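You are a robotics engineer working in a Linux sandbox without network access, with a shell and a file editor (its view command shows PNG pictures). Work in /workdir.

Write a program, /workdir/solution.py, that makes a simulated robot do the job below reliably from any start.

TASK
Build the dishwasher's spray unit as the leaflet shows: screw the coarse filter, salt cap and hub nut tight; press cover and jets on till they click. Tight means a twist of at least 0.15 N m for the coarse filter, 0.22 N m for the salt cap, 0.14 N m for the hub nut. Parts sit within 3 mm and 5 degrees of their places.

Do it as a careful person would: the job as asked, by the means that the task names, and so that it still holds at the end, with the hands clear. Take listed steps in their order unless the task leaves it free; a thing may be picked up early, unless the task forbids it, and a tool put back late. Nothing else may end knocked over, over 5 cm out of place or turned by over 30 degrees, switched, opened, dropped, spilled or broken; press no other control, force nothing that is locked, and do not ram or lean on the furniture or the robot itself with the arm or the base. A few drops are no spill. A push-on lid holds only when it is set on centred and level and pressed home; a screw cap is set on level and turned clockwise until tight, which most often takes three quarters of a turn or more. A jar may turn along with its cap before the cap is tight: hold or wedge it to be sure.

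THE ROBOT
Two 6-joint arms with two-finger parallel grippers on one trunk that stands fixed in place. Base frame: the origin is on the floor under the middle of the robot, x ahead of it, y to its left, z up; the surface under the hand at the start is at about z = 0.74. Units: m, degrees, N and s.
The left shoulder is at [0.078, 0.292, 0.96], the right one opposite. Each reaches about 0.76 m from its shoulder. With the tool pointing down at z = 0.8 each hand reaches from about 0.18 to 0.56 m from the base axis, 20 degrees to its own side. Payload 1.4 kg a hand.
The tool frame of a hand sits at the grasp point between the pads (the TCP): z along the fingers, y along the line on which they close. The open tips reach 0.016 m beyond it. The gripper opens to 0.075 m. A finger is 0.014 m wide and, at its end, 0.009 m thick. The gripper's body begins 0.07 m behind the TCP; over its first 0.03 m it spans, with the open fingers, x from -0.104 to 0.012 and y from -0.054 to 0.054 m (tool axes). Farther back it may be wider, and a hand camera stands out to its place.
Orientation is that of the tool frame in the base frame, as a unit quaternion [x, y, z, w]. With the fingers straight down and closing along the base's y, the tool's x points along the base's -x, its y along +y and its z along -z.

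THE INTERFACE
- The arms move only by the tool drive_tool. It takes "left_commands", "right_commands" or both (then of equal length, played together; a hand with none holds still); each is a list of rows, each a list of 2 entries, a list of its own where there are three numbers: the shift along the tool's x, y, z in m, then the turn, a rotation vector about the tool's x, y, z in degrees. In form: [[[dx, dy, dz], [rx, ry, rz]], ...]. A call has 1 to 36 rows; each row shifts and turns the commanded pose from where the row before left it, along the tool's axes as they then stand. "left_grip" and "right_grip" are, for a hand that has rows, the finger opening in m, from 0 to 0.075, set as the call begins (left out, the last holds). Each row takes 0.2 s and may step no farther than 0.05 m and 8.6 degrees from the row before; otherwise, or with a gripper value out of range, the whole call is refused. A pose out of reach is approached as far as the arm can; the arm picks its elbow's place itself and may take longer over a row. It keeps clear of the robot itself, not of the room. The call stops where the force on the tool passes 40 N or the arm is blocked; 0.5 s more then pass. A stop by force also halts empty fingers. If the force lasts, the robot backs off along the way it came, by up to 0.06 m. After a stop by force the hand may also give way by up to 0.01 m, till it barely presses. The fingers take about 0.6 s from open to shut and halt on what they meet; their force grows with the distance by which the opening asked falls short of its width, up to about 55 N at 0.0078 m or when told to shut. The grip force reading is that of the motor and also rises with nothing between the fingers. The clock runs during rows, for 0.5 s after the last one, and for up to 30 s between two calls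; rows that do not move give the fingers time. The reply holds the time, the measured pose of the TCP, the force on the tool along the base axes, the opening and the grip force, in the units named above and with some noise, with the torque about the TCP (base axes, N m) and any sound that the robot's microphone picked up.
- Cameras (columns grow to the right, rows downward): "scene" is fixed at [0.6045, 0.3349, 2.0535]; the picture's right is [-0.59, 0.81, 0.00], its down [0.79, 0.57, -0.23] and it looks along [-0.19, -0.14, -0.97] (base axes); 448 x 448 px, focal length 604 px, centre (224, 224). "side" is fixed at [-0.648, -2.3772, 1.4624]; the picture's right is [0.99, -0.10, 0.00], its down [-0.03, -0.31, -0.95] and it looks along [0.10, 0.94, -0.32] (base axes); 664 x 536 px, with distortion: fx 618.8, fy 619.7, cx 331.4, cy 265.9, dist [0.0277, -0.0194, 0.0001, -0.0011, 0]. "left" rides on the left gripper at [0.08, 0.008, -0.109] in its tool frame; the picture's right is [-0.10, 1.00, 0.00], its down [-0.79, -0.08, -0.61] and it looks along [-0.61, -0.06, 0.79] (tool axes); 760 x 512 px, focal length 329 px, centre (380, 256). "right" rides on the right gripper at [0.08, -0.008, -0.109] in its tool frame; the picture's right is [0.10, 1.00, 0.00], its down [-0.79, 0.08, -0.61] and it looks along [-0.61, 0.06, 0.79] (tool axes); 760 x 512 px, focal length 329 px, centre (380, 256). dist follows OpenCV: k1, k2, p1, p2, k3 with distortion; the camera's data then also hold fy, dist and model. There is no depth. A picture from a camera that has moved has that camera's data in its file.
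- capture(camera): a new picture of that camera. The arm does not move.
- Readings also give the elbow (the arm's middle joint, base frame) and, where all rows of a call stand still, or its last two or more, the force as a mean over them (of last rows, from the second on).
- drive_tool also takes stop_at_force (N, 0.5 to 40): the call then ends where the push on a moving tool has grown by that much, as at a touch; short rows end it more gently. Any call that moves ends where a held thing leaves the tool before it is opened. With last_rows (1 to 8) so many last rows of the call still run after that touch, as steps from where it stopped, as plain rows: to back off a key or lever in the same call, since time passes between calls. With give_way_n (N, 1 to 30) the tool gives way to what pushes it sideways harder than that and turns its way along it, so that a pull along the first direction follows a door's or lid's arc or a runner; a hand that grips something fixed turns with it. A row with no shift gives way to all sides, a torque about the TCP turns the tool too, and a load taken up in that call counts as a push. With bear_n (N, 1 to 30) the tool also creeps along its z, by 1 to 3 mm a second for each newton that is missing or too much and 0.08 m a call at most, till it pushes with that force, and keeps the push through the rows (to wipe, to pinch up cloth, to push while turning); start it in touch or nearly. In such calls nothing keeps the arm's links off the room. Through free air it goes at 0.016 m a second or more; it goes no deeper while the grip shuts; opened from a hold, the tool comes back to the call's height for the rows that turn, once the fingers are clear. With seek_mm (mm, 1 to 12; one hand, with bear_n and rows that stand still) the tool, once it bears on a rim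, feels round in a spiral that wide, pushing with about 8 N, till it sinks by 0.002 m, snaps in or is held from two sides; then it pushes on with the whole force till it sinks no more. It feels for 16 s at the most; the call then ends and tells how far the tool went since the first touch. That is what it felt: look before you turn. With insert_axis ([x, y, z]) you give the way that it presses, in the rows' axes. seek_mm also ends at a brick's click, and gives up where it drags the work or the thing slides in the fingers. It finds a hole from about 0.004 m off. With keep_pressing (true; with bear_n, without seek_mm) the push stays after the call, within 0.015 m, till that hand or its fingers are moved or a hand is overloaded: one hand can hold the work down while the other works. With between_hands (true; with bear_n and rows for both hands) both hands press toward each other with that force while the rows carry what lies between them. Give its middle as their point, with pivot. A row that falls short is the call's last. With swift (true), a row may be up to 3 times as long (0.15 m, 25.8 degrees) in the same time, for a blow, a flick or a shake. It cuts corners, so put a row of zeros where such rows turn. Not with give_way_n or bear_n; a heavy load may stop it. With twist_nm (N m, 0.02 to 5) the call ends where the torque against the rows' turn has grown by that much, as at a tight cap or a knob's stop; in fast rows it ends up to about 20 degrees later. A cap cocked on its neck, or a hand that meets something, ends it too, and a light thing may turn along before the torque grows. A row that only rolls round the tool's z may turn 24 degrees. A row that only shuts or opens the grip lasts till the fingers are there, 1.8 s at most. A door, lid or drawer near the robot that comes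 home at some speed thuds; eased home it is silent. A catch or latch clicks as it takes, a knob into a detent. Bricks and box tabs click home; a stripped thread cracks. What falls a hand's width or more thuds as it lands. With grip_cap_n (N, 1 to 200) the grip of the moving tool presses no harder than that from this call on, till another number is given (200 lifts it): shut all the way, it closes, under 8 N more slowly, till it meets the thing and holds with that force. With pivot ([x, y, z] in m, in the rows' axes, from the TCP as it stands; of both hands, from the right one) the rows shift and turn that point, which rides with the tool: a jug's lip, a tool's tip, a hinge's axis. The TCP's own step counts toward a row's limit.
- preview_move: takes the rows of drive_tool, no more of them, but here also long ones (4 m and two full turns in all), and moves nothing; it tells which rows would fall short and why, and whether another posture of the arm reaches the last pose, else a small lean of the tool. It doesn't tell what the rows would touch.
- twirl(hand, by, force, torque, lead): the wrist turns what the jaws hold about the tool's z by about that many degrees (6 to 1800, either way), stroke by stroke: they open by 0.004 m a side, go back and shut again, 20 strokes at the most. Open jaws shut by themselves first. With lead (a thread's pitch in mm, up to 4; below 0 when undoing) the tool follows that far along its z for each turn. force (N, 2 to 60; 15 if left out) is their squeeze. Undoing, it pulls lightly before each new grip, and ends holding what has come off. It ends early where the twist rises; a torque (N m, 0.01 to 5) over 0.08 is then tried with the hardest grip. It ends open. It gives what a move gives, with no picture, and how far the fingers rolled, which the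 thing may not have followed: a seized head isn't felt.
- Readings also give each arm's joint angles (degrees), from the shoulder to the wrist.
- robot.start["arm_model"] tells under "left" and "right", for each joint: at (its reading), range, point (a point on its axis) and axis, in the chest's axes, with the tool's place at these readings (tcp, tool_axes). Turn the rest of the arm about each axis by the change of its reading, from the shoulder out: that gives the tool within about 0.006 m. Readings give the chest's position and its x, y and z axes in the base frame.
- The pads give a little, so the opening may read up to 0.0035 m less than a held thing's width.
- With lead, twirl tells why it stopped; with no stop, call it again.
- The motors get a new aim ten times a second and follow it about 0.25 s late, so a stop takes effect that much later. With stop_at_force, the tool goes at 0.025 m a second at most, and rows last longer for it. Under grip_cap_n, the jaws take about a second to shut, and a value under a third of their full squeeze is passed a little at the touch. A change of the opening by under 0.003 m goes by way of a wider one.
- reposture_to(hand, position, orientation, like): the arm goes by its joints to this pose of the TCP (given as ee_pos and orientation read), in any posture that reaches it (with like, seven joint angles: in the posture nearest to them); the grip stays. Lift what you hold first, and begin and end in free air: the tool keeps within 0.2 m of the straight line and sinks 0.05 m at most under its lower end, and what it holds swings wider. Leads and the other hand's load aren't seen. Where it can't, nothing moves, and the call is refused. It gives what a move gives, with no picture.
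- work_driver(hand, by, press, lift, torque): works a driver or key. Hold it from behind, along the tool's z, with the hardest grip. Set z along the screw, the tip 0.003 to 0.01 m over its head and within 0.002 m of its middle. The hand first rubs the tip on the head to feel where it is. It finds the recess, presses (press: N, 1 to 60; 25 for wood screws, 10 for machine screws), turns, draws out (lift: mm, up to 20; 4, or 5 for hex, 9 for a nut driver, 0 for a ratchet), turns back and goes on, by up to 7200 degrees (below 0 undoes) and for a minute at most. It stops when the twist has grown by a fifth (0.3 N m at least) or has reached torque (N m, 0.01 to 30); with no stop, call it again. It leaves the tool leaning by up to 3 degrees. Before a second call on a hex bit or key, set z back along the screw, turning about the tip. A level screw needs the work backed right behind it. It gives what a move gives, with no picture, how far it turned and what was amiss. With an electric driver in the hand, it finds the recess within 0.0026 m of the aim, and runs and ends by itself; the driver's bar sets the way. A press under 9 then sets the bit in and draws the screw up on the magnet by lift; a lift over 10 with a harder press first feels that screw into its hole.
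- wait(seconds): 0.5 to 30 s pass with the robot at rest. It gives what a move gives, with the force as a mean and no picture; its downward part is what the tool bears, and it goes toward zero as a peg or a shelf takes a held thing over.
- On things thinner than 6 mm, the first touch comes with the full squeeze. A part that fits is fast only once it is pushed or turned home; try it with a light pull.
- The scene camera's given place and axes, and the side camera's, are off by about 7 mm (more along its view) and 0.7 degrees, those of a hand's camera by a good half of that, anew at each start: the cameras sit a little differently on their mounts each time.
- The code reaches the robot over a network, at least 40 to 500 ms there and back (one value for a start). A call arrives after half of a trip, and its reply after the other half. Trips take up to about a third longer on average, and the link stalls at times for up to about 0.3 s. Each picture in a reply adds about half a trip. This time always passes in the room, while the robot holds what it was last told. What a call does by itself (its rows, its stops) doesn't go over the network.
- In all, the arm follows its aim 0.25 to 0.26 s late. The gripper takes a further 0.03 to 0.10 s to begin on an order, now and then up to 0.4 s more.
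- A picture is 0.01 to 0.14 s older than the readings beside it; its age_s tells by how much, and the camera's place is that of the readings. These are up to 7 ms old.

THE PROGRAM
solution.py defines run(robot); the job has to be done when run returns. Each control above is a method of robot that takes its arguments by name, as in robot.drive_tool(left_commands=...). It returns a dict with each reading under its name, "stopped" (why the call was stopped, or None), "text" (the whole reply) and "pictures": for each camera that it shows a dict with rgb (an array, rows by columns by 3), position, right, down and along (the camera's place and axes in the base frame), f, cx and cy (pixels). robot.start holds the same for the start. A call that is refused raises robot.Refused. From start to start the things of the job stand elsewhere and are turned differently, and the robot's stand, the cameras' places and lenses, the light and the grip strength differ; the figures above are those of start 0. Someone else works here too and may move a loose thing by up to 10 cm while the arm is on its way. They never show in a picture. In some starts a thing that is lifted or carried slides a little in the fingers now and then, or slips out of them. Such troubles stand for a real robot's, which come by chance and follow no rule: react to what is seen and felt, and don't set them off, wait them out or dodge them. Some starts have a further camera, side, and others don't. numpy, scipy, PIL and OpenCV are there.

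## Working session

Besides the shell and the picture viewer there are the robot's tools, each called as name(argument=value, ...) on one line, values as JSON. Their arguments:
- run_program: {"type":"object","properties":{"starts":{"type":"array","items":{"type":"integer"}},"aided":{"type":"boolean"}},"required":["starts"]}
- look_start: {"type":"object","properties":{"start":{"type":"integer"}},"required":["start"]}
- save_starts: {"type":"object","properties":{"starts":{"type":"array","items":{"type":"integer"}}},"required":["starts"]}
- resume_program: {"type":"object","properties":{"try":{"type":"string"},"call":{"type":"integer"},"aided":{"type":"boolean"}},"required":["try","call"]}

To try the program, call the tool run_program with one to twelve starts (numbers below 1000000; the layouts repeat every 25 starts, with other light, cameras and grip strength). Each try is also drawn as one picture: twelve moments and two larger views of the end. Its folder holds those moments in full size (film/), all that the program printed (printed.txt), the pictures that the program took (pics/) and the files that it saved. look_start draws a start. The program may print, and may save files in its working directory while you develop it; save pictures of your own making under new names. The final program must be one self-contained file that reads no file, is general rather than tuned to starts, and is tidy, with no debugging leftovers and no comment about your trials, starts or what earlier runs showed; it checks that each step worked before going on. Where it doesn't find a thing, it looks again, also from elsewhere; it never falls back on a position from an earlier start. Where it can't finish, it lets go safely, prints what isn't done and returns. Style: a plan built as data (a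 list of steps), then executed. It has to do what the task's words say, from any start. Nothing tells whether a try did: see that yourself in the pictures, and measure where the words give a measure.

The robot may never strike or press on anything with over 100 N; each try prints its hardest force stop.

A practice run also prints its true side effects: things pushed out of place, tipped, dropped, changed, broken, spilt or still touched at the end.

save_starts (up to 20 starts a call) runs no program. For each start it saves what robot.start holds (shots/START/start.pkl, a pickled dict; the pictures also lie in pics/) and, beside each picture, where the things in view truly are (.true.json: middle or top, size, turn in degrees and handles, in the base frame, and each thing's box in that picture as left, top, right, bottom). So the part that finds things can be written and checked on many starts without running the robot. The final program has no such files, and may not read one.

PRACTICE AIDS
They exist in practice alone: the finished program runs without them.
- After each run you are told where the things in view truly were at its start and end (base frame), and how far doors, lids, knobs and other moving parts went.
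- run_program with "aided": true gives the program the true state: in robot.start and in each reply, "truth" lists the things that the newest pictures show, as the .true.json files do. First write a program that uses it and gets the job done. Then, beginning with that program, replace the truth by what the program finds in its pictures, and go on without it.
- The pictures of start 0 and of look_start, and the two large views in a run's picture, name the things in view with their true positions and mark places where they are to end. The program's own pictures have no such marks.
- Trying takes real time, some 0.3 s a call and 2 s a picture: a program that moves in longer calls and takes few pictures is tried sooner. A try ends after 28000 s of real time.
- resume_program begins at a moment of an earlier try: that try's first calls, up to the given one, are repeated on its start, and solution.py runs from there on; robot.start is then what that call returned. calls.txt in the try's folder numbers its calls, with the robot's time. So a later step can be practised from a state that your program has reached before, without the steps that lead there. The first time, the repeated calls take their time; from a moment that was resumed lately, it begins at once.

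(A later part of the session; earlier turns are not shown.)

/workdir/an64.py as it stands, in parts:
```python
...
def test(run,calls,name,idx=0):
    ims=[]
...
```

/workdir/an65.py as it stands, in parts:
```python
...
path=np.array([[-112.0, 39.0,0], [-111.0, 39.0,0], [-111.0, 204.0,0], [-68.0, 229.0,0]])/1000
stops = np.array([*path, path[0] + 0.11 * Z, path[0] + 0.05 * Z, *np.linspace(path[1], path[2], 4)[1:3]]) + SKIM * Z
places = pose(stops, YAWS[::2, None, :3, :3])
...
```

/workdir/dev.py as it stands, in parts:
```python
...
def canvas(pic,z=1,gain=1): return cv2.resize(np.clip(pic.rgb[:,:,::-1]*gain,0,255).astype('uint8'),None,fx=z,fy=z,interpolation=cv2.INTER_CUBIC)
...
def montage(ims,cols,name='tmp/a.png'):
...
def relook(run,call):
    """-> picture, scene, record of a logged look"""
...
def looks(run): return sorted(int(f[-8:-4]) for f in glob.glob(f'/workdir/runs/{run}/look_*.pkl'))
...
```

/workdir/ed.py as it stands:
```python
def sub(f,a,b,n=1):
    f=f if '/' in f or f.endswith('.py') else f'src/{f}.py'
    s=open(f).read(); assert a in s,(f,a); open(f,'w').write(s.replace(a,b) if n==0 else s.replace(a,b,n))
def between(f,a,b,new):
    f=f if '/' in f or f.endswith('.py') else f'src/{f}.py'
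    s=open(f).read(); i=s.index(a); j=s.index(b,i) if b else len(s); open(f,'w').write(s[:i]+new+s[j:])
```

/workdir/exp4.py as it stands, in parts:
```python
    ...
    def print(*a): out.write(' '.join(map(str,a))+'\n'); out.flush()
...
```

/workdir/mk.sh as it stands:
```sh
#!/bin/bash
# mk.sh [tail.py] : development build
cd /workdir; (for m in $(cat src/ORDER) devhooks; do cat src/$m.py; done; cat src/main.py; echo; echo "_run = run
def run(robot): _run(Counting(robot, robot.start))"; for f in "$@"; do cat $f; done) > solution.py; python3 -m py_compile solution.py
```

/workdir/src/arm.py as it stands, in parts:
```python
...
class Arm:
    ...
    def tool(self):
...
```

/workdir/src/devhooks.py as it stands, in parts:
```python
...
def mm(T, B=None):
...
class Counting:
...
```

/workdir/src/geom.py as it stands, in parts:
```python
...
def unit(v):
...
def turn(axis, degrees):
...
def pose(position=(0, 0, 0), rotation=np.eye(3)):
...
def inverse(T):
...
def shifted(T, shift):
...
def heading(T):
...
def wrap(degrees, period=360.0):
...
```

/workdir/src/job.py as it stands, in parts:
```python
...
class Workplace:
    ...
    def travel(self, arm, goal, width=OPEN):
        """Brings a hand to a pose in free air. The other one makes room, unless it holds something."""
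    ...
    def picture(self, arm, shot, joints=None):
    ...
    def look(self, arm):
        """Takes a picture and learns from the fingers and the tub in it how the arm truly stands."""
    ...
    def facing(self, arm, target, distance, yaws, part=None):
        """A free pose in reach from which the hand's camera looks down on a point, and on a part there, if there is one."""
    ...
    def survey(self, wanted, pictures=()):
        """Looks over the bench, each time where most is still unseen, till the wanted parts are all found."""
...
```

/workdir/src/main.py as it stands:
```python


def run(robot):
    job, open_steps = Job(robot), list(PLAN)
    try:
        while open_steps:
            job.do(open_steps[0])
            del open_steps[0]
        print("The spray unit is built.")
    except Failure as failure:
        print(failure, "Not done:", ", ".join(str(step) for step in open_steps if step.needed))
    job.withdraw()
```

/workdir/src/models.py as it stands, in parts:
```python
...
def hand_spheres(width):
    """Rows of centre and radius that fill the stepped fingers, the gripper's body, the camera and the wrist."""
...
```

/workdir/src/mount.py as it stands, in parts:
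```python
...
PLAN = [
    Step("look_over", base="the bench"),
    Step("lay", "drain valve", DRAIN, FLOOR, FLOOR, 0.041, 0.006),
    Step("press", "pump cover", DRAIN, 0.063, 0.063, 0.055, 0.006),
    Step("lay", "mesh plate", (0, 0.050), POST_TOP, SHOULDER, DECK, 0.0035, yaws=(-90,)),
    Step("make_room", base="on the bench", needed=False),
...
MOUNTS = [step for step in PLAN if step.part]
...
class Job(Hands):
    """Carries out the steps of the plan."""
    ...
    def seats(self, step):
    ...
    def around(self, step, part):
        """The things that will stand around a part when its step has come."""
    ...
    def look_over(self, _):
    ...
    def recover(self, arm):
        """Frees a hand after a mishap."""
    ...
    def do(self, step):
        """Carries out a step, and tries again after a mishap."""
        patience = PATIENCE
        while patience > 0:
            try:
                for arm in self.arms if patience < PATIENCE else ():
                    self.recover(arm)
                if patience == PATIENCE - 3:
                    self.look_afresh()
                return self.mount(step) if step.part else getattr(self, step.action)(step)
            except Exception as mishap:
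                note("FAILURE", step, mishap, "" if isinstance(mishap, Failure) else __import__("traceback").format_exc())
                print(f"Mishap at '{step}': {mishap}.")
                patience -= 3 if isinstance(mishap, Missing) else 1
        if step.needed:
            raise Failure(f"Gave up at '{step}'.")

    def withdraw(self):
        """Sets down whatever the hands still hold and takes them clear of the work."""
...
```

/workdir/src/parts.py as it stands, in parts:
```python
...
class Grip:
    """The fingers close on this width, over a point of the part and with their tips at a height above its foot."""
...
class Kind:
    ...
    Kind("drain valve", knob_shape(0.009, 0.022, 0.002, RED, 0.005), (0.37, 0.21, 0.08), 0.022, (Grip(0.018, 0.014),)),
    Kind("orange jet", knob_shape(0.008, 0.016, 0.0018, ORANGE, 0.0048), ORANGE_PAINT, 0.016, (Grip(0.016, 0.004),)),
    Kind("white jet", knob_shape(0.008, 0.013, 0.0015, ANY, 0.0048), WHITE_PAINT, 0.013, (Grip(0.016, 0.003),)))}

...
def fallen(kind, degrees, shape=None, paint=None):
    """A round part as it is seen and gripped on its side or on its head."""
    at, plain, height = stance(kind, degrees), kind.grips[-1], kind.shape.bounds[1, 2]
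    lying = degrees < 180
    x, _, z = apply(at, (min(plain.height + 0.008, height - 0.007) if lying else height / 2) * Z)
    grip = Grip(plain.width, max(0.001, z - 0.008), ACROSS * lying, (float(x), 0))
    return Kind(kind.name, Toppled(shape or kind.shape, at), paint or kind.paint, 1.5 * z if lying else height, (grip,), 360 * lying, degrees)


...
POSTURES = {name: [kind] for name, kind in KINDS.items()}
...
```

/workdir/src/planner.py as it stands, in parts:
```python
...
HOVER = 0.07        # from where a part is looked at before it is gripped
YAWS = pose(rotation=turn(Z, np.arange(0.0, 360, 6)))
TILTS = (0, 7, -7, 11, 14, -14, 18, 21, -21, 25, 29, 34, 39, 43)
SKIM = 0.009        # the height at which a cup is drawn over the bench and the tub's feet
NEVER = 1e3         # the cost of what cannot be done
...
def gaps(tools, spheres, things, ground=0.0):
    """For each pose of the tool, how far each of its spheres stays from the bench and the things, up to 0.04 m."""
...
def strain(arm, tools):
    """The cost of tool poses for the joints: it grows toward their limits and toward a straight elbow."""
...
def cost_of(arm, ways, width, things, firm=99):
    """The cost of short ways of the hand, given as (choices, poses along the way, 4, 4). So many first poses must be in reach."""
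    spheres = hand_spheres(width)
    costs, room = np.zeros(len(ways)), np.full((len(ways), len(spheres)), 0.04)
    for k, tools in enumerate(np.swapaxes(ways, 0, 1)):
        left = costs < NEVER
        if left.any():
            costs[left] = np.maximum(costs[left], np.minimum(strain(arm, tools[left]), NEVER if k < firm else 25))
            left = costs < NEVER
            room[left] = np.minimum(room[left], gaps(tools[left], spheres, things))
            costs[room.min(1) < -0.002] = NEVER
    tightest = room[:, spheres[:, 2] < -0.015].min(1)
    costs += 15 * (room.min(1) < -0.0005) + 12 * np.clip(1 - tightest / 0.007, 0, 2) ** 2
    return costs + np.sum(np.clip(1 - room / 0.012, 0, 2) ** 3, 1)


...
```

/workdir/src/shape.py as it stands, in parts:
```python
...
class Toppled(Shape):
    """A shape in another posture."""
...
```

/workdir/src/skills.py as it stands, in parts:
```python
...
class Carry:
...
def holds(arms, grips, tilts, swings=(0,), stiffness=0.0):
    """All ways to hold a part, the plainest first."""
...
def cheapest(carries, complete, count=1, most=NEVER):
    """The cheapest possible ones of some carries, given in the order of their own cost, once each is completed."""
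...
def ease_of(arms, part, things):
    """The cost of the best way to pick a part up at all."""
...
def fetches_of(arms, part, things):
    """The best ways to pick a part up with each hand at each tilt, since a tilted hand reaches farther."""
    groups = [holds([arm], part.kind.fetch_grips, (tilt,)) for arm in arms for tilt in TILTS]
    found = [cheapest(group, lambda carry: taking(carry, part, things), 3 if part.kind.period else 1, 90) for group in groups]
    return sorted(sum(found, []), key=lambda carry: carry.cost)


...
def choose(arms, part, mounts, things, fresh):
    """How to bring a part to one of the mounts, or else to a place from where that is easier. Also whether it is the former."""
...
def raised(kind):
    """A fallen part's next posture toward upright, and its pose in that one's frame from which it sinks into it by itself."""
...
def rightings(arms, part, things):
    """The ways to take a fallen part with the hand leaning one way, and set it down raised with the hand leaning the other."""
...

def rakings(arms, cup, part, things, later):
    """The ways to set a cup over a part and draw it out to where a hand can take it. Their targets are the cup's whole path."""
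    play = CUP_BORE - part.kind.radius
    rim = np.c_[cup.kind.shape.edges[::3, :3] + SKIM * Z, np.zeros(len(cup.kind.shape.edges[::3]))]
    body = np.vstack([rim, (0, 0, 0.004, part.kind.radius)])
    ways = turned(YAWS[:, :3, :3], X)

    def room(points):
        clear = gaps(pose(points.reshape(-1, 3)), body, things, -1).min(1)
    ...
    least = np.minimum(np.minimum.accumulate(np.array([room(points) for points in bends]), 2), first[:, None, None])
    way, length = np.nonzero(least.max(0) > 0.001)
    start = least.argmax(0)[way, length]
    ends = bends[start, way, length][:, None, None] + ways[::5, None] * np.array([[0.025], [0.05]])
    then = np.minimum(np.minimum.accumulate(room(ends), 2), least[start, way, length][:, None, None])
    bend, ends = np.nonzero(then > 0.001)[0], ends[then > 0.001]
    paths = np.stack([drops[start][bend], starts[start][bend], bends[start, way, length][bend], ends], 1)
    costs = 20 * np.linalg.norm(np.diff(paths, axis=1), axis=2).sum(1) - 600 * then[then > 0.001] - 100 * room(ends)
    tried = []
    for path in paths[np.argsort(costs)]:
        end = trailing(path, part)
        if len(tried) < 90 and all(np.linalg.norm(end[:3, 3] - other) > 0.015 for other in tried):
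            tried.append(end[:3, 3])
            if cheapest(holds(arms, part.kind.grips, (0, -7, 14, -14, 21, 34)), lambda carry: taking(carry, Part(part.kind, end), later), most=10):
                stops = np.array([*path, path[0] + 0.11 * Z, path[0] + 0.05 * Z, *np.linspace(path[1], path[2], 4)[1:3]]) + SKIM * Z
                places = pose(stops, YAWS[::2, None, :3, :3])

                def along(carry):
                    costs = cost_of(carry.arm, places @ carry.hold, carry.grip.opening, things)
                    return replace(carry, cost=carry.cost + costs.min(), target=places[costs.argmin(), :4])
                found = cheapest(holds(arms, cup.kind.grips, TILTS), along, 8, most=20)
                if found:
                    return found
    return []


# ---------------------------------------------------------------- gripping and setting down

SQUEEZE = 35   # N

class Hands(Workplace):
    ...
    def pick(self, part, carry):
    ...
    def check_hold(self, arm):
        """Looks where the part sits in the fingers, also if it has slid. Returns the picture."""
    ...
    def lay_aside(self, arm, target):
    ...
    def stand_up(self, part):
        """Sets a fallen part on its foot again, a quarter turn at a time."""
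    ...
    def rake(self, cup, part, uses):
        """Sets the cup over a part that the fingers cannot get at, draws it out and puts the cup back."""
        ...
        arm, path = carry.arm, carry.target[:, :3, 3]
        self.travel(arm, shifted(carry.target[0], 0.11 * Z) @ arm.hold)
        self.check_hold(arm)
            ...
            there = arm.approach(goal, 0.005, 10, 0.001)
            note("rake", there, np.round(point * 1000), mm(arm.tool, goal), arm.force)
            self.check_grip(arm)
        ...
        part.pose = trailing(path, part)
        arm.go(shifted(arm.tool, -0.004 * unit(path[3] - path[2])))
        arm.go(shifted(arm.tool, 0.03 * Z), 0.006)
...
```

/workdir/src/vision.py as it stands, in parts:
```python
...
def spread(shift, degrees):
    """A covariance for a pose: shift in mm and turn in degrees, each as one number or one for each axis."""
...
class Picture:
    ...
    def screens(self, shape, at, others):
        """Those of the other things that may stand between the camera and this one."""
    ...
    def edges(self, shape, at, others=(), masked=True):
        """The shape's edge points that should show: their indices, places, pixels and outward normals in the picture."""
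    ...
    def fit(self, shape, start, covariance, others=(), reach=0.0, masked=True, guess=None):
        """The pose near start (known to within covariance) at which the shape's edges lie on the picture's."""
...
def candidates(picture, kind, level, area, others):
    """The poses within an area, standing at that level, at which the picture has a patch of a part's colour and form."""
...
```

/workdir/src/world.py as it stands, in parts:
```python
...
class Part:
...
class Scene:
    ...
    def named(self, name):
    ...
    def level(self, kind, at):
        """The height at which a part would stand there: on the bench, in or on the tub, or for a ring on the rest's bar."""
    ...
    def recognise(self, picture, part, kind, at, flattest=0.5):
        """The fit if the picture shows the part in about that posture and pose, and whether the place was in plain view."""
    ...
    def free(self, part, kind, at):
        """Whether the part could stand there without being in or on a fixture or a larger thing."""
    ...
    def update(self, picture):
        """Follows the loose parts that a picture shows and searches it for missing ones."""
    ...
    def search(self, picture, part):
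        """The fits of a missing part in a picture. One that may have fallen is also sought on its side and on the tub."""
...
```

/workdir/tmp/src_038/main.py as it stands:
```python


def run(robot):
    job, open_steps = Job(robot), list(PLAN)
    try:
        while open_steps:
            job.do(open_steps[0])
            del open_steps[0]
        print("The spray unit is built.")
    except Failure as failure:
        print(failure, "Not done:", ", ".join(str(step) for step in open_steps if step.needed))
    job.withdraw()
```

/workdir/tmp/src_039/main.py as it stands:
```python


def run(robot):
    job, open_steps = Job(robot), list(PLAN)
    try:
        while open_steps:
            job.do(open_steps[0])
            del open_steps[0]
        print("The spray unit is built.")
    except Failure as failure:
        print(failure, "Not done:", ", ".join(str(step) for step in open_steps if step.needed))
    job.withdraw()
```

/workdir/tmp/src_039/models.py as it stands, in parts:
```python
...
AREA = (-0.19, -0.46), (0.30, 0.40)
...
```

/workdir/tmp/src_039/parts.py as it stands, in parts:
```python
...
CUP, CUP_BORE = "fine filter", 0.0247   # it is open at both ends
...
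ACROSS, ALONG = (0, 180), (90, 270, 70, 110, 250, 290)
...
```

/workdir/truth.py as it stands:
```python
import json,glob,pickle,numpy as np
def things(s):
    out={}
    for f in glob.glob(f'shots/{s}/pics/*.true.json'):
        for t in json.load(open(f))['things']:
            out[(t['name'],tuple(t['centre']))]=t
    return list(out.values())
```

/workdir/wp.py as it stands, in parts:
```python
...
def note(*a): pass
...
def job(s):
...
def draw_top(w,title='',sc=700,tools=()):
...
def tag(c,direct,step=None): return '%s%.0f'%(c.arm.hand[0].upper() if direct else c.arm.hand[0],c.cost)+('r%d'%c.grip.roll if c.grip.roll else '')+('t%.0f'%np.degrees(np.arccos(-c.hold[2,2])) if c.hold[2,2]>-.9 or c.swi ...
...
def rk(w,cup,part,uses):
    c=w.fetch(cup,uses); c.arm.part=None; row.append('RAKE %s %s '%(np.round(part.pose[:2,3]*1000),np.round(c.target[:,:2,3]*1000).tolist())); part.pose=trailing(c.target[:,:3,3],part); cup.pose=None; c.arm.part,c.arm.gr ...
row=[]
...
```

```bash
cd /workdir; cat > tmp/e.py <<'E'
from ed import *
between('skills','                stops = np.array([*path,','                if found:','''                drawn = np.linspace(path[1], path[2], int(np.linalg.norm(path[2] - path[1]) / 0.025) + 2)
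                stops = np.vstack([path[0] + np.outer((0.11, 0.06, 0.015, 0), Z), drawn, path[3]]) + SKIM * Z
                found = cheapest(holds(arms, cup.kind.grips, TILTS), lambda carry: drawing(carry, stops, things), 8, most=24)
''')
sub('skills','''def rakings(''','''def drawing(carry, stops, things):
    """The carry with the best poses for a round part along these points, turning a little from each to the next."""
    places = pose(stops[:, None], YAWS[::2, :3, :3])
    worst = cost_of(carry.arm, (places @ carry.hold).reshape(-1, 1, 4, 4), carry.grip.opening, things).reshape(len(stops), -1)
    worst += 0.02 * worst.min(1, keepdims=True)
    ways = [[k] for k in range(worst.shape[1])]
    for before, costs in zip(worst, worst[1:]):
        options = np.array([np.roll(before, step) + 0.2 * abs(step) for step in (-1, 0, 1)])
        ways = [ways[(k + 1 - option) % len(ways)] + [k] for k, option in enumerate(options.argmin(0))]
        costs[:] = np.maximum(costs, options.min(0)) + 0.02 * costs
    return replace(carry, cost=carry.cost + worst[-1].min(), target=places[np.arange(len(stops)), ways[worst[-1].argmin()]])


def rakings(''')
sub('skills','''    worst += 0.02 * worst.min(1, keepdims=True)
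''','')
between('skills','        self.travel(arm, shifted(carry.target[0], 0.11','            there =','''        self.travel(arm, carry.target[0] @ arm.hold)
        self.check_hold(arm)
        for place in carry.target[1:]:
            goal = place @ arm.hold
''')
sub('skills','np.round(point * 1000)','mm(place)')
sub('skills','unit(path[3] - path[2])))','unit(path[-1] - path[-2])))')
sub('wp.py',"np.round(c.target[:,:2,3]*1000).tolist())","[(mm(T)[[0,1,5]]).round().astype(int).tolist() for T in c.target[[3,4,-2,-1]]]+[tag(c,True)])")
E
python3 tmp/e.py; (python3 wp.py 10 0 20 > tmp/a.txt &  python3 wp.py 4 6 5; wait; cat tmp/a.txt)
```

```text
4 48s >mesh:l35W mesh:L25 [ >fine:r8 >fine:l2 RAKE [-97.  55.] [[-111, 56, 0], [-111, 56, 0], [-111, 191, 0], [-68, 216, 0], 'L2']  >fine:l2 RAKE [-106.  -15.] [[-111, -15, 0], [-111, -15, 0], [-111, -120, 0], [-86, -163, 0], 'L2']  ] coarse:L5t10 salt:R4t10 >white:r10 >white:r11
6 27s [ >fine:l22 RAKE [-101.   55.] [[-111, 55, 0], [-111, 55, 0], [-111, 190, 24], [-68, 215, 24], 'L22']  ] >coarse:r8 salt:R4t10 white:L11
5 25s >pump:l21r-15 [ >orange:r59a3 ] >fine:r11 coarse:L6t10 salt:R4t10 hub:L10t20 >white:l9 >white:r6
10 36s >pump:r18h [ >fine:l6 RAKE [-127.   39.] [[-112, 39, 0], [-111, 39, 0], [-111, 159, 12], [-86, 202, 24], 'L6']  ] >coarse:r10 salt:R4t10 hub:R5t10 >orange:l9 >white:r7
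0 29s mesh:L10 [ >fine:l5 RAKE [-93.  42.] [[-108, 43, 12], [-111, 43, 12], [-111, 193, 36], [-68, 218, 36], 'L5']  ] >coarse:l8t29 salt:R12t20s150 >orange:r9 white:R10
20 33s >pump:r8 >mesh:l12 [ >fine:l8t29 RAKE [ 91. -32.] [[106, -32, 12], [107, -32, 12], [122, -32, 12], [147, -32, 12], 'L8t29']  ] coarse:L6t10 >salt:r12t34 salt:L4s150 >spray:l13P >hub:r6 >orange:l10 >white:r10
```

```bash
cd /workdir; cat > an66.py <<'E'
from wp import *
def ready(s):
    w=job(s)
    for step in PLAN[1:4]:
        part=w.scene.named(step.part)[0]; part.pose,part.loose,w.placed[step]=w.seats(step)[0],False,part
    return w,w.scene.named(CUP)[0]
ims=[]
for s in (6,5):
    w,cup=ready(s); ims.append(draw_top(w,str(s),900)); print(s,mm(w.scene.fixed[3][1]))
    for p in w.scene.parts:
        if p.loose and p.pose is not None and p.kind.radius<.02:
            step=[t for t in MOUNTS if t.part==p.kind.name][-1]
            e=ease_of(w.arms,p,w.scene.things(p))
            if e>12:
                things=w.scene.things(p,cup)
                R=rakings(w.arms,cup,p,things,w.around(step,p)); print(p.kind.name,mm(p.pose)[:2],e,len(R))
                for c in R[:2]:
                    sp=hand_spheres(c.grip.opening); g=gaps(c.target@c.hold,sp,things)
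                    print(c.arm.hand,mm(c.hold)[4],c.cost,np.round(g.min(1)*1000,1),sp[g.argmin(1)][[3,-1]]*1000,strain(c.arm,c.target@c.hold).round(1))
montage(ims,1)
E
python3 an66.py
```

```text
6 [-310.  -85. -740.    0.    0.    0.]
orange jet [-101.   55.] 1000.0 1
left 180.0 20.418340751227163 [40.  25.3 14.3  5.7  5.7  5.7  5.7  5.7  5.7 -1.5 -0.4 23.5] [[-27.    38.04   1.     4.8 ]
 [  3.5  -48.04 -17.     5.  ]] [0.3 0.2 0.2 0.2 0.2 0.2 0.2 0.2 0.2 0.2 0.2 0.2]
5 [-360. -135. -740.    0.    0.    0.]
orange jet [-83.  47.] 55.40649091252855 0
```

View /workdir/tmp/a.png

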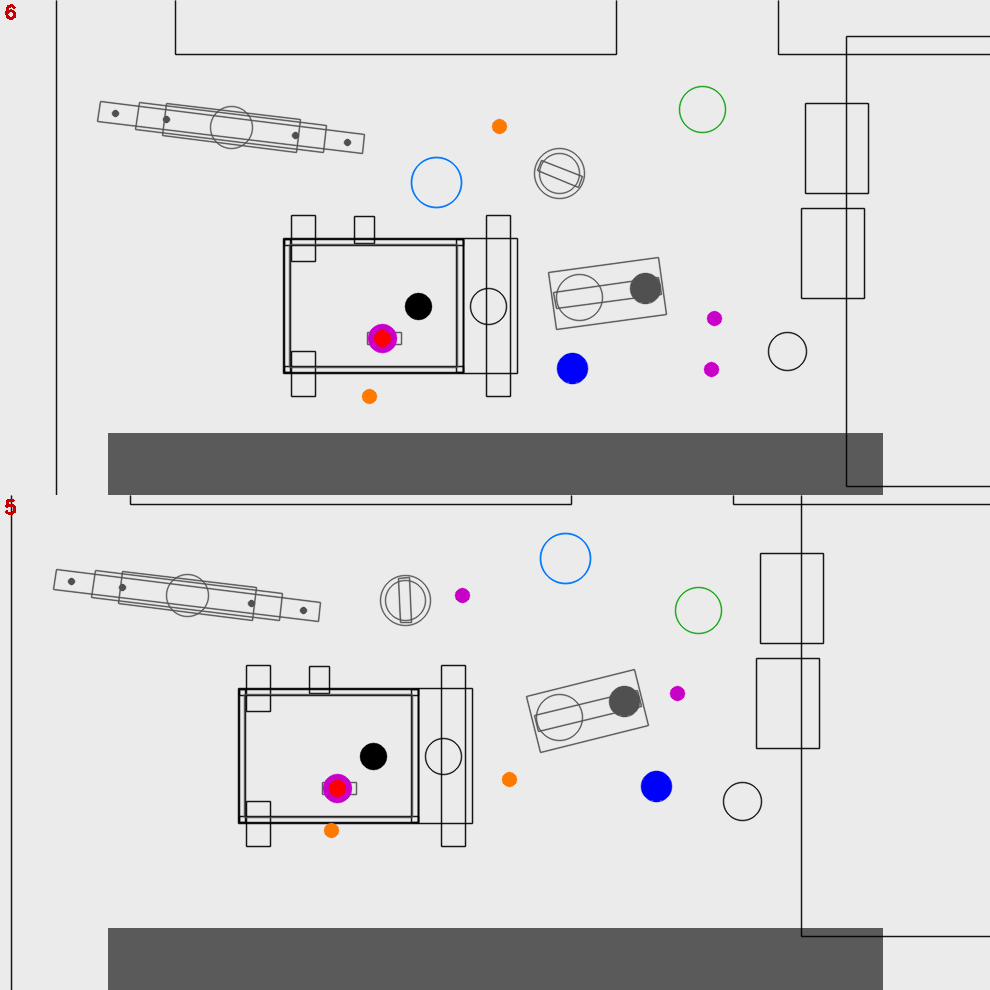

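```bash
cd /workdir; grep -h "===== orange\|FAIL\|blocked" runs/036_start105/notes.txt runs/038_start130/notes.txt | cut -c1-260; cat > an67.py <<'E'
from wp import *
from an66 import ready
w,cup=ready(5); p=[q for q in w.scene.named('orange jet') if q.pose[0,3]<-.07][0]
things=w.scene.things(p)
for c in fetches_of(w.arms,p,things)[:8]:
    sp=hand_spheres(c.grip.opening); tool=c.source@c.bite; ways=np.array([tool,shifted(tool,.02*Z),tool@pose(-.015*Z),tool@pose(-.04*Z),tool@pose(-HOVER*Z)]); g=gaps(ways,sp,things,-1)
    print(tag(c,True),c.grip.xy,c.grip.height,mm(c.hold)[4],heading(c.source),np.round(g.min(1)*1000,1),sp[g.argmin(1)][[0,1]]*1000,strain(c.arm,ways).round(1))
E
sed -i 's/^ims=\[\]/if __name__!="__main__": raise_=1\nims=[]/; s/^for s in (6,5):/for s in (6,5) if __name__=="__main__" else ():/; s/^montage(ims,1)/if ims: montage(ims,1)/' an66.py; python3 an67.py
```

```text
[71 186s] blocked 0.013 [-0.7 -0.4 21.5 -0.4  0.3 -0.1] [ 101.1   17.    46.5  -46.6 -173.7    0.8] [-1.7, 0.5, 5.7]
[71 186s] FAILURE press pump cover the fingers met something beside it
[161 348s] FAILURE lay mesh plate the fingers did not close on it
[165 357s] FAILURE lay mesh plate it is not where it was
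[237 507s] ===== orange jet 37.9 right Grip(width=0.016, height=0.004, yaws=(), xy=(0, 0), mounts=True, risk=0, roll=0) tilt 0 0 [-83.1  48.3   0.   -0.   -0.  180. ] [ -91. -260.    0.]
[522 1117s] FAILURE lay spray arm the left hand was stopped on its way: stopped in row 9 (left hand): the held thing left the tool; the commanded pose is now the measured one
[703 1567s] ===== orange jet 7.5 left Grip(width=0.016, height=0.004, yaws=(), xy=(0, 0), mounts=True, risk=0, roll=0) tilt 10 0 [ -25.7 -151.6    0.     0.     0.  -156. ] [  1. 130. 120.]
[759 1674s] ===== orange jet 3.3 right Grip(width=0.016, height=0.004, yaws=(), xy=(0, 0), mounts=True, risk=0, roll=0) tilt 0 0 [ -90.  -259.8    0.     0.     0.    36.5] [  -1. -130.  120.]
[815 1778s] FAILURE press white jet it is not where it was
[822 1801s] FAILURE press white jet it is not where it was
[84 184s] blocked 0 [ 1.  -0.1  6.6 -0.3 -0.2  0. ] [102.3  15.9  31.6  46.5 173.6  -0.4] [0.8, 1.0, 9.2]
[84 184s] FAILURE press pump cover the fingers met something beside it 
[202 364s] ===== orange jet 37.1 right Grip(width=0.016, height=0.004, yaws=(), xy=(0, 0), mounts=True, risk=0, roll=0, spare=0.007) tilt 0 0 [-83.2  48.3   0.   -0.    0.  180. ] [ -91. -260.    0.]
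[632 1296s] ===== orange jet 7.8 left Grip(width=0.016, height=0.004, yaws=(), xy=(0, 0), mounts=True, risk=0, roll=0, spare=0.007) tilt 10 0 [ -25.9 -151.2    0.     0.     0.  -156. ] [  1. 130. 120.]
[685 1388s] ===== orange jet 3.3 right Grip(width=0.016, height=0.004, yaws=(), xy=(0, 0), mounts=True, risk=0, roll=0, spare=0.007) tilt 0 0 [ -92.6 -260.4    0.     0.     0.    41.9] [  -1. -130.  120.]
[746 1486s] FAILURE press white jet it is not where it was 
[753 1508s] FAILURE press white jet it is not where it was 
R55a3 (0.003, 0) 0.004 180.0 -178.0 [-1.9 -1.9 -1.9  0.6  4.2] [[-91. -41. -74.  17.]
 [-91. -41. -74.  17.]] [0.9 1.  1.  1.2 1.5]
```

```bash
cd /workdir; cat > tmp/e.py <<'E'
from ed import *
sub('planner','costs[room.min(1) < -0.002] = NEVER','costs[room.min(1) < -0.004] = NEVER')
sub('planner','costs += 15 * (room.min(1) < -0.0005) + 12','costs += 15 * np.digitize(-room.min(1), (0.0005, 0.002)) + 12')
sub('skills','3 if part.kind.period else 1, 90)','3 if part.kind.period else 1, 120)')
sub('skills','''    tried = []
''','''    tried, best = [], []
''')
between('skills','                found = cheapest(holds(arms, cup.kind.grips, TILTS), lambda carry: drawing','''

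# ---------------------------------------------------------------- gripping''','''                most = best[0].cost - 3 if best else 40
                best = cheapest(holds(arms, cup.kind.grips, TILTS), lambda carry: drawing(carry, stops, things), 8, most) or best
                if best and best[0].cost < 10:
                    break
    return best
''')
E
python3 tmp/e.py; (python3 wp.py 10 5 > tmp/a.txt &  python3 wp.py 6 4; wait; cat tmp/a.txt)
```

```text
6 31s [ >fine:l8 RAKE [-101.   55.] [[-111, 55, 0], [-111, 55, 0], [-111, 160, 12], [-86, 203, 24], 'L8']  ] >coarse:r8 salt:R4t10 >orange:l9 white:L11
4 54s >mesh:l35W mesh:L25 [ >fine:r8 >fine:l2 RAKE [-97.  55.] [[-111, 56, 0], [-111, 56, 0], [-111, 191, 0], [-68, 216, 0], 'L2']  >fine:l2 RAKE [-106.  -15.] [[-111, -15, 0], [-111, -15, 0], [-111, -120, 0], [-86, -163, 0], 'L2']  ] coarse:L5t10 salt:R4t10 >white:r10 >white:r11
10 37s >pump:r18h [ >fine:l6 RAKE [-127.   39.] [[-112, 39, 0], [-111, 39, 0], [-111, 159, 12], [-86, 202, 24], 'L6']  ] >coarse:r10 salt:R4t10 hub:R5t10 >orange:l9 >white:r7
5 26s >pump:l21r-15 [ >orange:r59a3 ] >fine:r11 coarse:L6t10 salt:R4t10 hub:L10t20 >white:l9 >white:r6
```

```bash
cd /workdir; cat > an68.py <<'E'
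from dev import *
ims=[]
for run,c in (('038_start133',599),('038_start133',680),('038_start147',888),('038_start147',1063)):
    pic,S,d=relook(run,c); ims.append(canvas(pic)); print(run,c,[(p.kind.name,None if p.pose is None else mm(p.pose)[:3],p.loose) for p in S.parts if 'orange' in p.kind.name or 'spray' in p.kind.name])
montage(ims,2)
E
python3 an68.py
```

```text
038_start133 599 [('spray arm', None, True), ('orange jet', array([  18.2, -211. ,    0. ]), True), ('orange jet', array([  18.6, -265.1,    0. ]), True)]
038_start133 680 [('spray arm', None, True), ('orange jet', array([  19.2, -211.3,    0. ]), True), ('orange jet', array([  18. , -264.3,    0. ]), True)]
038_start147 888 [('spray arm', array([  0.,   0., 104.]), False), ('orange jet', array([173.8,   7. ,   0. ]), True), ('orange jet', array([-76.5, 204.9,   0. ]), True)]
038_start147 1063 [('spray arm', array([  0.,   0., 104.]), False), ('orange jet', array([173.8,   7. ,   0. ]), True), ('orange jet', array([-112.4,  199.5,    0. ]), True)]
```

View /workdir/tmp/a.png

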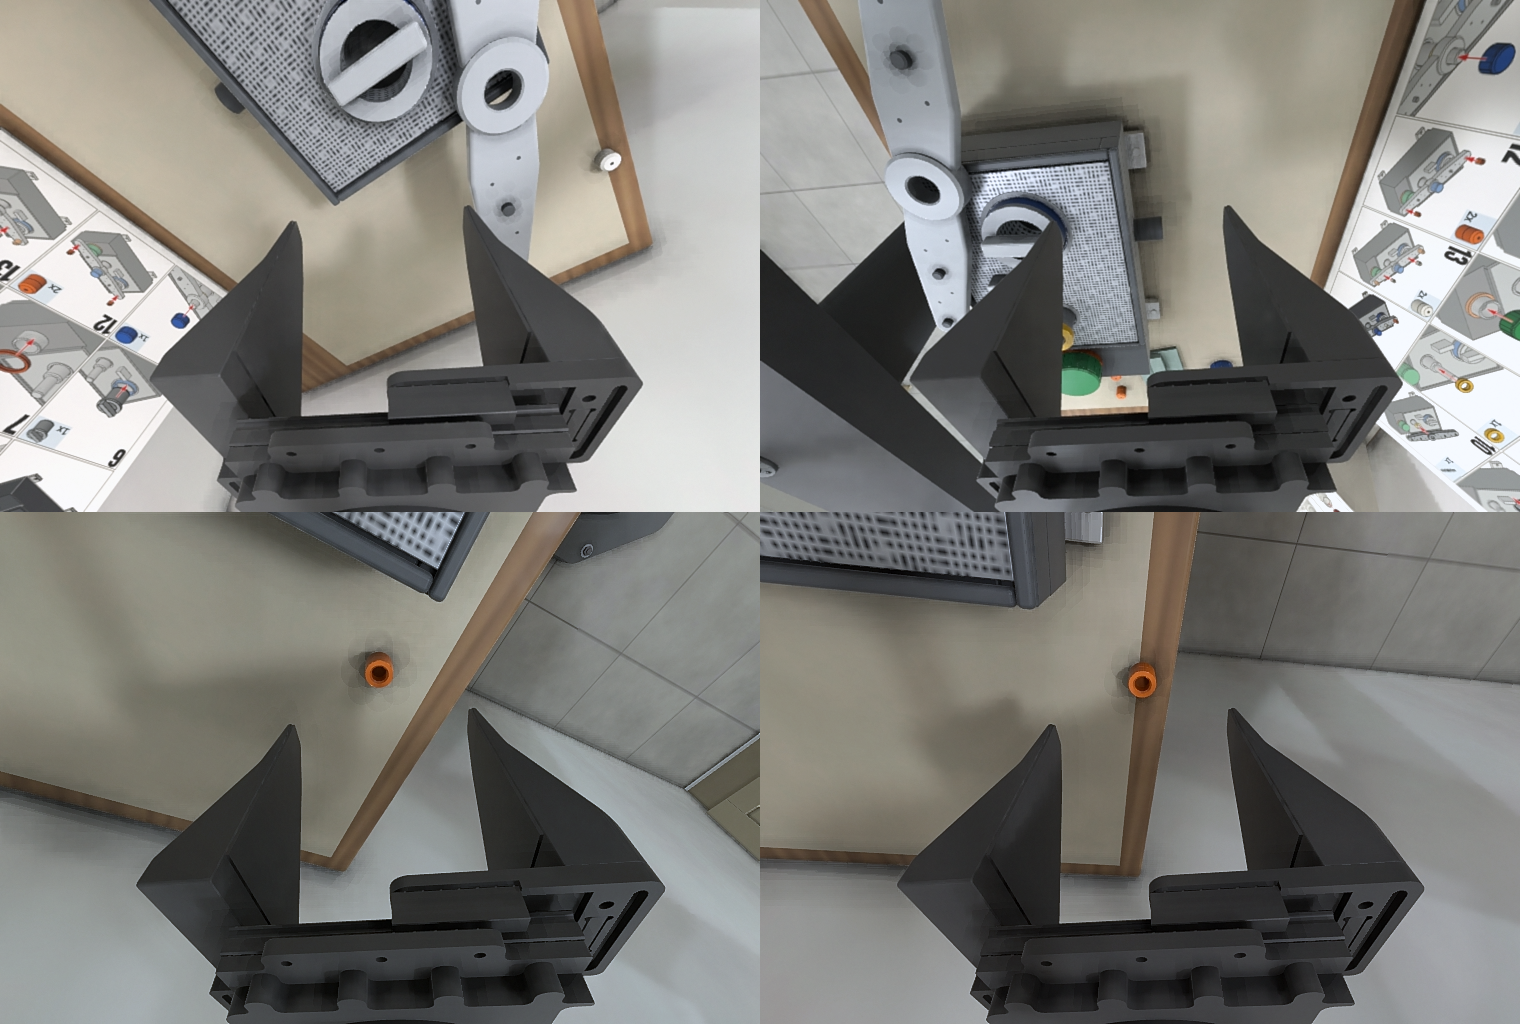

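```bash
cd /workdir; cat > an68.py <<'E'
from an64 import *
ims=test('038_start147',[888,1063],'orange jet',1)
run='038_start133'
for c in [c for c in looks(run) if 523<c<800]:
    pic,S,d=relook(run,c); p=S.blade; p.upset=True; k=p.kind
    for at in candidates(pic,k,PLATE_TOP,AREA,S.fixed[:1]):
        if np.linalg.norm(at[:2,3]-(-.05,.14))<.06:
            others=pic.screens(k.shape,at,S.things(p)); whole=len(pic.edges(k.shape,at,masked=False)[0]); shown=len(pic.edges(k.shape,at,others)[0])/whole
            f=pic.fit(k.shape,at,spread((8,8,4),(2,2,8)),others,reach=9); f=pic.fit(k.shape,at,spread((8,8,4),(2,2,8)),others,reach=3,guess=f.pose)
            print(c,mm(at),S.level(k,at),S.free(p,k,at),'%.2f'%shown,S.recognise(pic,p,k,at)[0] is not None,'%.2f'%f.share,f.count,whole,mm(f.pose))
montage(ims,4)
E
python3 an68.py
```

```text
038_start147 888 2.9s [(180, np.float64(0.89), 91, array([-76.5, 203.2,   0. ,  -0. ])), (90, np.float64(0.64), 45, array([-76.2, 203.2,  -0. , -60.3]))]
038_start147 1063 2.6s [(0, np.float64(0.93), 65, array([-115. ,  201.5,    0. ,    0. ]))]
531 [-50. 144.  78.   0.   0.  70.] 0.078 True 0.84 True 0.94 193 245 [-46.9 142.8  80.2   1.9   1.1  70.5]
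564 [-50. 136.  78.   0.   0.  70.] 0.078 True 0.82 True 0.96 179 244 [-46.7 142.   80.4   1.7   0.9  70.4]
581 [-46. 152.  78.   0.   0.  70.] 0.0 True 0.79 True 0.97 177 243 [-46.2 141.6  80.5   0.7   0.   70.2]
595 [-38. 140.  78.   0.   0.  75.] 0.078 True 0.36 False 0.95 88 244 [-44.1 142.2  82.1  -2.5  -1.3  71. ]
610 [-70. 104.  78.   0.   0.  65.] 0.078 True 0.98 False 0.32 76 242 [-76.5  99.   82.    1.3   2.4  64.1]
629 [-50. 144.  78.   0.   0.  70.] 0.078 True 0.82 True 0.95 190 245 [-46.9 143.2  80.2   2.    1.1  70.5]
659 [-50. 140.  78.   0.   0.  70.] 0.078 True 0.83 True 0.97 191 244 [-46.8 142.9  80.3   2.    1.   70.7]
676 [-46. 148.  78.   0.   0.  70.] 0.078 True 0.79 True 0.96 176 243 [-45.8 141.5  80.2   0.3  -0.2  70.1]
690 [-38. 140.  78.   0.   0.  75.] 0.078 True 0.36 False 0.95 88 244 [-43.5 141.9  82.8  -2.8  -1.2  71.1]
701 [-74. 100.  78.   0.   0.  65.] 0.078 True 0.95 False 0.29 63 242 [-75.5 101.3  79.8  -0.4  -0.6  65.7]
720 [-50. 144.  78.   0.   0.  70.] 0.078 True 0.83 True 0.93 192 245 [-46.7 143.1  80.5   2.    1.1  70.5]
752 [-50. 140.  78.   0.   0.  70.] 0.078 True 0.83 True 0.96 187 244 [-46.6 143.   80.4   1.9   1.   70.7]
770 [-46. 148.  78.   0.   0.  70.] 0.078 True 0.78 True 0.95 169 243 [-45.9 141.5  80.6   0.9   0.1  70.2]
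785 [-34. 172.  78.   0.   0.  70.] 0.0 True 0.55 False 0.21 28 245 [-36.5 172.7  76.   -0.5  -1.1  69.8]
796 [-74. 100.  78.   0.   0.  65.] 0.078 True 0.94 False 0.30 68 242 [-76.3  99.5  81.5   1.1   2.2  64.3]
```

View /workdir/tmp/a.png

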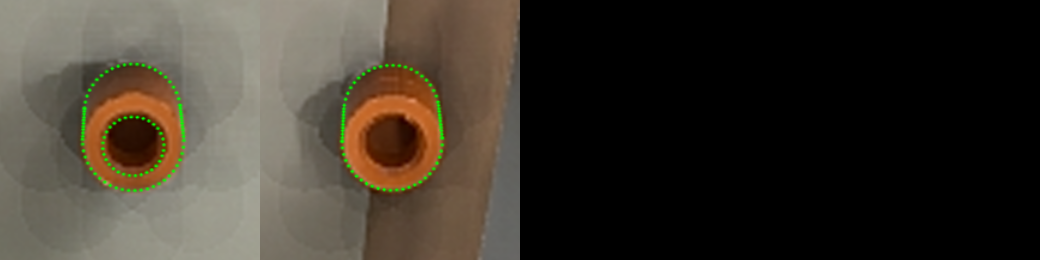

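```bash
cd /workdir; sed -i 's/ORANGE, 0.0048)/ORANGE, 0.0043)/; s/ANY, 0.0048)/ANY, 0.0043)/' src/parts.py; cat > exp19.py <<'E'
def tip(w, part, as_kind, flip):
    things = w.scene.things(part); fake = Part(as_kind, part.pose @ flip)
    for moves in range(3):
        fake.pose = part.pose @ flip
        carry, direct = choose(w.arms, fake, rightings(w.arms, fake, things), things, False)
        carry = replace(carry, source=carry.source @ inverse(flip), hold=flip @ carry.hold, bite=flip @ carry.bite, target=carry.target @ inverse(flip))
        w.pick(part, carry); w.lay_aside(carry.arm, carry.target)
        if direct: break
    at = carry.target @ flip @ inverse(raised(as_kind)[1])
    part.pose, part.upset = None, True
    for d, yaws in (0.2, range(0, 360, 15)), (0.11, range(0, 360, 15)):
        view = w.facing(carry.arm, at[:3, 3], d, yaws)
        w.travel(carry.arm, view); pic = w.picture(carry.arm, w.look(carry.arm))
        fits = list(w.scene.search(pic, part))
        note("TIPPED", part.kind.name, mm(at), [(f.kind.tipped, round(f.share, 2), f.count, mm(f.pose)[[0, 1, 2, 5]]) for f in fits])
    w.scene.place(part, max(fits, key=lambda f: f.share, default=None))
    return at
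def run(robot):
    w = Job(Counting(robot, robot.start)); w.look_over(None)
    for name in NAMES:
        try:
            part = w.scene.named(name)[0]; P = POSTURES[name]
            if len(P) > 2:
                at = tip(w, part, P[2], pose())
                if part.kind is not P[1] or part.pose is None: part.kind, part.pose = P[1], at @ pose(rotation=turn(Z, 180.0)); note("NOT LYING")
                if abs(wrap(heading(part.pose) - heading(at))) < 90: part.pose = part.pose @ pose(rotation=turn(Z, 180.0)); note("WRONG WAY")
                at = tip(w, part, P[1], pose(rotation=turn(Z, 180.0)))
                if part.kind is not P[2] or part.pose is None: part.kind, part.pose = P[2], at if part.pose is None else part.pose; note("NOT INVERTED")
            else:
                fake = replace(P[0], tipped=180, grips=P[0].grips[1:], period=0); POSTURES[name].append(fake)
                try: tip(w, part, fake, pose())
                finally: POSTURES[name].pop()
            note("STAND UP", name, part.kind.tipped)
            for k in range(3):
                try:
                    w.survey([part]); w.stand_up(part); break
                except Failure as f:
                    note("FAILURE", f)
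                    for arm in w.arms: w.recover(arm)
            view = w.facing(w.busy, part.pose[:3, 3], 0.11, range(0, 360, 15)); w.travel(w.busy, view); w.scene.update(w.picture(w.busy, w.look(w.busy)))
            note("AFTER", name, part.kind.tipped, part.pose is not None)
        except Exception as f:
            note("FAILURE", name, __import__("traceback").format_exc())
            for arm in w.arms: w.recover(arm)
    w.withdraw()
E
cat > an69.py <<'E'
from wp import *
w=job(int(sys.argv[1]))
for name,P in POSTURES.items():
    for kind in P[1:]:
        part=w.scene.named(name)[0]; things=w.scene.things(part); out=[]
        for yaw in (0,90,180,270) if kind.period else (0,):
            t=time.process_time(); fake=Part(kind,pose(part.pose[:3,3],turn(Z,float(yaw))))
            R=rightings(w.arms,fake,things)
            try: c,direct=choose(w.arms,fake,R,things,False); out.append(tag(c,direct))
            except Failure as f: out.append('FAIL')
        print(name,kind.tipped,[tag(c,True) for c in R],out,'%.0fs'%(time.process_time()-t),flush=True)
E
timeout 550 python3 an69.py 1
```

```text
fine filter 90 ['L3t28', 'L3t40', 'L3t34', 'R3t40', 'R3t34', 'R3t28', 'R3t46', 'R3t34', 'R3t40', 'L3t34', 'L3t40', 'L3t46'] ['l8', 'L4t28', 'l7', 'l6'] 3s
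fine filter 180 ['L1t40', 'L1t46', 'L1t36', 'L1t34', 'L1t30', 'L1', 'R8t46', 'R8t40', 'R8t34', 'R8t36', 'R8t30', 'R8'] ['L3t30'] 2s
coarse filter 82 ['L2', 'L2', 'L2t30', 'R2t46', 'R2t40', 'R2t34', 'R2t30', 'R2', 'R2', 'L3t34', 'L3t46', 'L3t40'] ['l11', 'L5t46', 'l9', 'l11'] 3s
salt cap 90 ['L2', 'L2t30', 'L2t36', 'R2t36', 'R2t46', 'R3t30', 'R3', 'R3t40', 'L3t46', 'R4t34', 'L4t40', 'L5t34'] ['r8', 'r9', 'R4t46', 'r9'] 2s
salt cap 180 ['L1t36', 'L1t42', 'L1t48', 'R1t46', 'R1t48', 'R1t42', 'R1t36', 'R1t40', 'L3t46', 'L38t40', 'R50t34', 'L75t34'] ['R3t46'] 7s
hub nut 90 ['L1t36', 'R1t36', 'L1t30', 'R2t30', 'L2', 'R2', 'R2t46', 'L2t46', 'R2t40', 'L2t40', 'R4t34', 'L5t34'] ['r6', 'r6', 'r8', 'R6'] 2s
hub nut 180 ['L1t33', 'L1t39', 'L1t45', 'R1t45', 'R1t39', 'R1t33', 'R1t46', 'L4t46', 'R5t40', 'L7t40'] ['R4t46'] 10s
pump cover 90 ['L2t36', 'L2t30', 'L2', 'R2t36', 'R2t30', 'R2t46', 'R2', 'L2t46', 'R2t40', 'L3t40', 'R8t34', 'L11t34'] ['R7', 'R4', 'r5', 'r5'] 5s
pump cover 180 ['L0t45', 'L0t39', 'L0t33', 'R1t46', 'R1t45', 'R1t39', 'R1t33', 'L5t46', 'R11t40', 'L11t40'] ['L7t46'] 14s
drain valve 90 ['L0t34', 'L0t28', 'L0t40', 'R0t40', 'R0t34', 'R0t28', 'R0t46', 'L1t46', 'L1t40', 'R2t40', 'L21t34', 'R21t34'] ['R8t28', 'l10', 'l10', 'R4t46'] 6s
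drain valve 180 ['R4t36', 'L4t36', 'R4t30', 'L4t30', 'L4', 'R4', 'L4t46', 'R4t46', 'L6t40', 'R7t40', 'R34t34', 'L35t34'] ['R7t46'] 9s
orange jet 90 ['L2t38', 'L2t32', 'R2t38', 'L2t26', 'R2t32', 'R2t26', 'L3t46', 'R4t46', 'R7t40', 'L7t40', 'R69t34', 'L70t34'] ['FAIL', 'l14', 'FAIL', 'R9t40'] 7s
orange jet 180 ['R4t38', 'R4t32', 'L4t38', 'L4t32', 'L5t26', 'R5t26', 'L6t46', 'R7t46', 'L27t40', 'R30t40', 'R81t34', 'L82t34'] ['R9t46'] 16s
white jet 90 ['L4t36', 'R4t36', 'L4t30', 'R4t30', 'L4', 'R4', 'L5t46', 'R5t46', 'R25t40', 'L25t40'] ['r15', 'r15', 'r14', 'r15'] 12s
white jet 180 ['R4t40', 'L4t40', 'R4t34', 'L5t34', 'L5t28', 'R5t28', 'L8t46', 'R9t46', 'R33t40', 'L35t40'] ['L10t46'] 20s
```

```bash
cd /workdir; cat > tmp/e.py <<'E'
from ed import *
sub('parts','''    grip = Grip(plain.width, max(0.001, z - 0.008), ACROSS * lying, (float(x), 0))
    return Kind(kind.name, Toppled(shape or kind.shape, at), paint or kind.paint, 1.5 * z if lying else height, (grip,), 360 * lying, degrees)''',
'''    grips = Grip(plain.width, max(0.001, z - 0.008), ACROSS * lying, (float(x), 0)),
    grips += (Grip(height, grips[0].height, (90, 270), risk=3),) * (lying and height < 0.03)
    return Kind(kind.name, Toppled(shape or kind.shape, at), paint or kind.paint, 1.5 * z if lying else height, grips, 360 * lying, degrees)''')
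E
python3 tmp/e.py; echo 'NAMES=["orange jet","hub nut","fine filter","salt cap","pump cover","drain valve","white jet","coarse filter"]' > tmp/n.py; ./mk.sh exp19.py tmp/n.py
```

```text
(no output)
```

run_program(starts=[1])

```text
start 1: the program crashed; ended at 0 s after 0 calls; force stops 0; side effects: none; picture: runs/042_start1/film.png
truly, at the start (base frame, m): drain valve middle [0.272, -0.008, 0.751], turned 61.0 degrees; mesh plate middle [0.338, 0.47, 0.749], turned -82.0 degrees; fine filter middle [0.552, 0.206, 0.773], turned 139.0 degrees; salt seal middle [0.45, -0.017, 0.756], turned -87.0 degrees; bearing washer middle [0.453, -0.091, 0.757], turned -87.0 degrees; spray arm middle [0.529, 0.435, 0.749], turned -64.0 degrees; pump cover middle [0.301, -0.12, 0.748], turned 168.0 degrees; coarse filter middle [0.554, 0.107, 0.768], turned 135.0 degrees; salt cap middle [0.557, -0.191, 0.75], turned -4.0 degrees; hub nut middle [0.372, -0.069, 0.749], turned -85.0 degrees; orange jet middle [0.297, 0.044, 0.748], turned 178.0 degrees; orange jet middle [0.502, -0.144, 0.748], turned -20.0 degrees; white jet middle [0.536, -0.093, 0.746], turned 106.0 degrees; white jet middle [0.45, -0.143, 0.746], turned -108.0 degrees; trap bottom middle [0.31, -0.315, 0.768], turned -78.0 degrees; trap body middle [0.418, -0.275, 0.779], turned 80.0 degrees
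truly, at the end (base frame, m): drain valve middle [0.272, -0.008, 0.751], turned 61.0 degrees; mesh plate middle [0.338, 0.47, 0.749], turned -82.0 degrees; fine filter middle [0.552, 0.206, 0.773], turned 139.0 degrees; salt seal middle [0.45, -0.017, 0.756], turned -87.0 degrees; bearing washer middle [0.453, -0.091, 0.757], turned -87.0 degrees; spray arm middle [0.529, 0.435, 0.749], turned -64.0 degrees; pump cover middle [0.301, -0.12, 0.748], turned 168.0 degrees; coarse filter middle [0.554, 0.107, 0.768], turned 135.0 degrees; salt cap middle [0.557, -0.191, 0.75], turned -4.0 degrees; hub nut middle [0.372, -0.069, 0.749], turned -85.0 degrees; orange jet middle [0.297, 0.044, 0.748], turned 178.0 degrees; orange jet middle [0.502, -0.144, 0.748], turned -20.0 degrees; white jet middle [0.536, -0.093, 0.746], turned 106.0 degrees; white jet middle [0.45, -0.143, 0.746], turned -108.0 degrees; trap bottom middle [0.31, -0.315, 0.768], turned -78.0 degrees; trap body middle [0.418, -0.275, 0.779], turned 80.0 degrees
Traceback (most recent call last):
  File "solution.py", line 457, in <module>
    POSTURES["coarse filter"].append(fallen(KINDS["coarse filter"], 82, coarse_filter_shape(handle=False)))
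                                     ~~~~~~^^^^^^^^^^^^^^^^^^^^^^^^^^^^^^^^^^^^^^^^^^^^^^^^^^^^^^^^^^^^^^^
  File "solution.py", line 451, in fallen
    grips += (Grip(height, grips[0].height, (90, 270), risk=3),) * (lying and height < 0.03)
             ~~~~~~~~~~~~~~~~~~~~~~~~~~~~~~~~~~~~~~~~~~~~~~~~~~~~^~~~~~~~~~~~~~~~~~~~~~~~~~~
TypeError: can't multiply sequence by non-int of type 'numpy.bool'
```

```bash
cd /workdir; sed -i 's/risk=3),) \* (lying and height < 0.03)/risk=3),) if lying and height < 0.03 else ()/' src/parts.py; sed -i 's/python3 -m py_compile solution.py/python3 solution.py/' mk.sh; ./mk.sh exp19.py tmp/n.py
```

```text
(no output)
```

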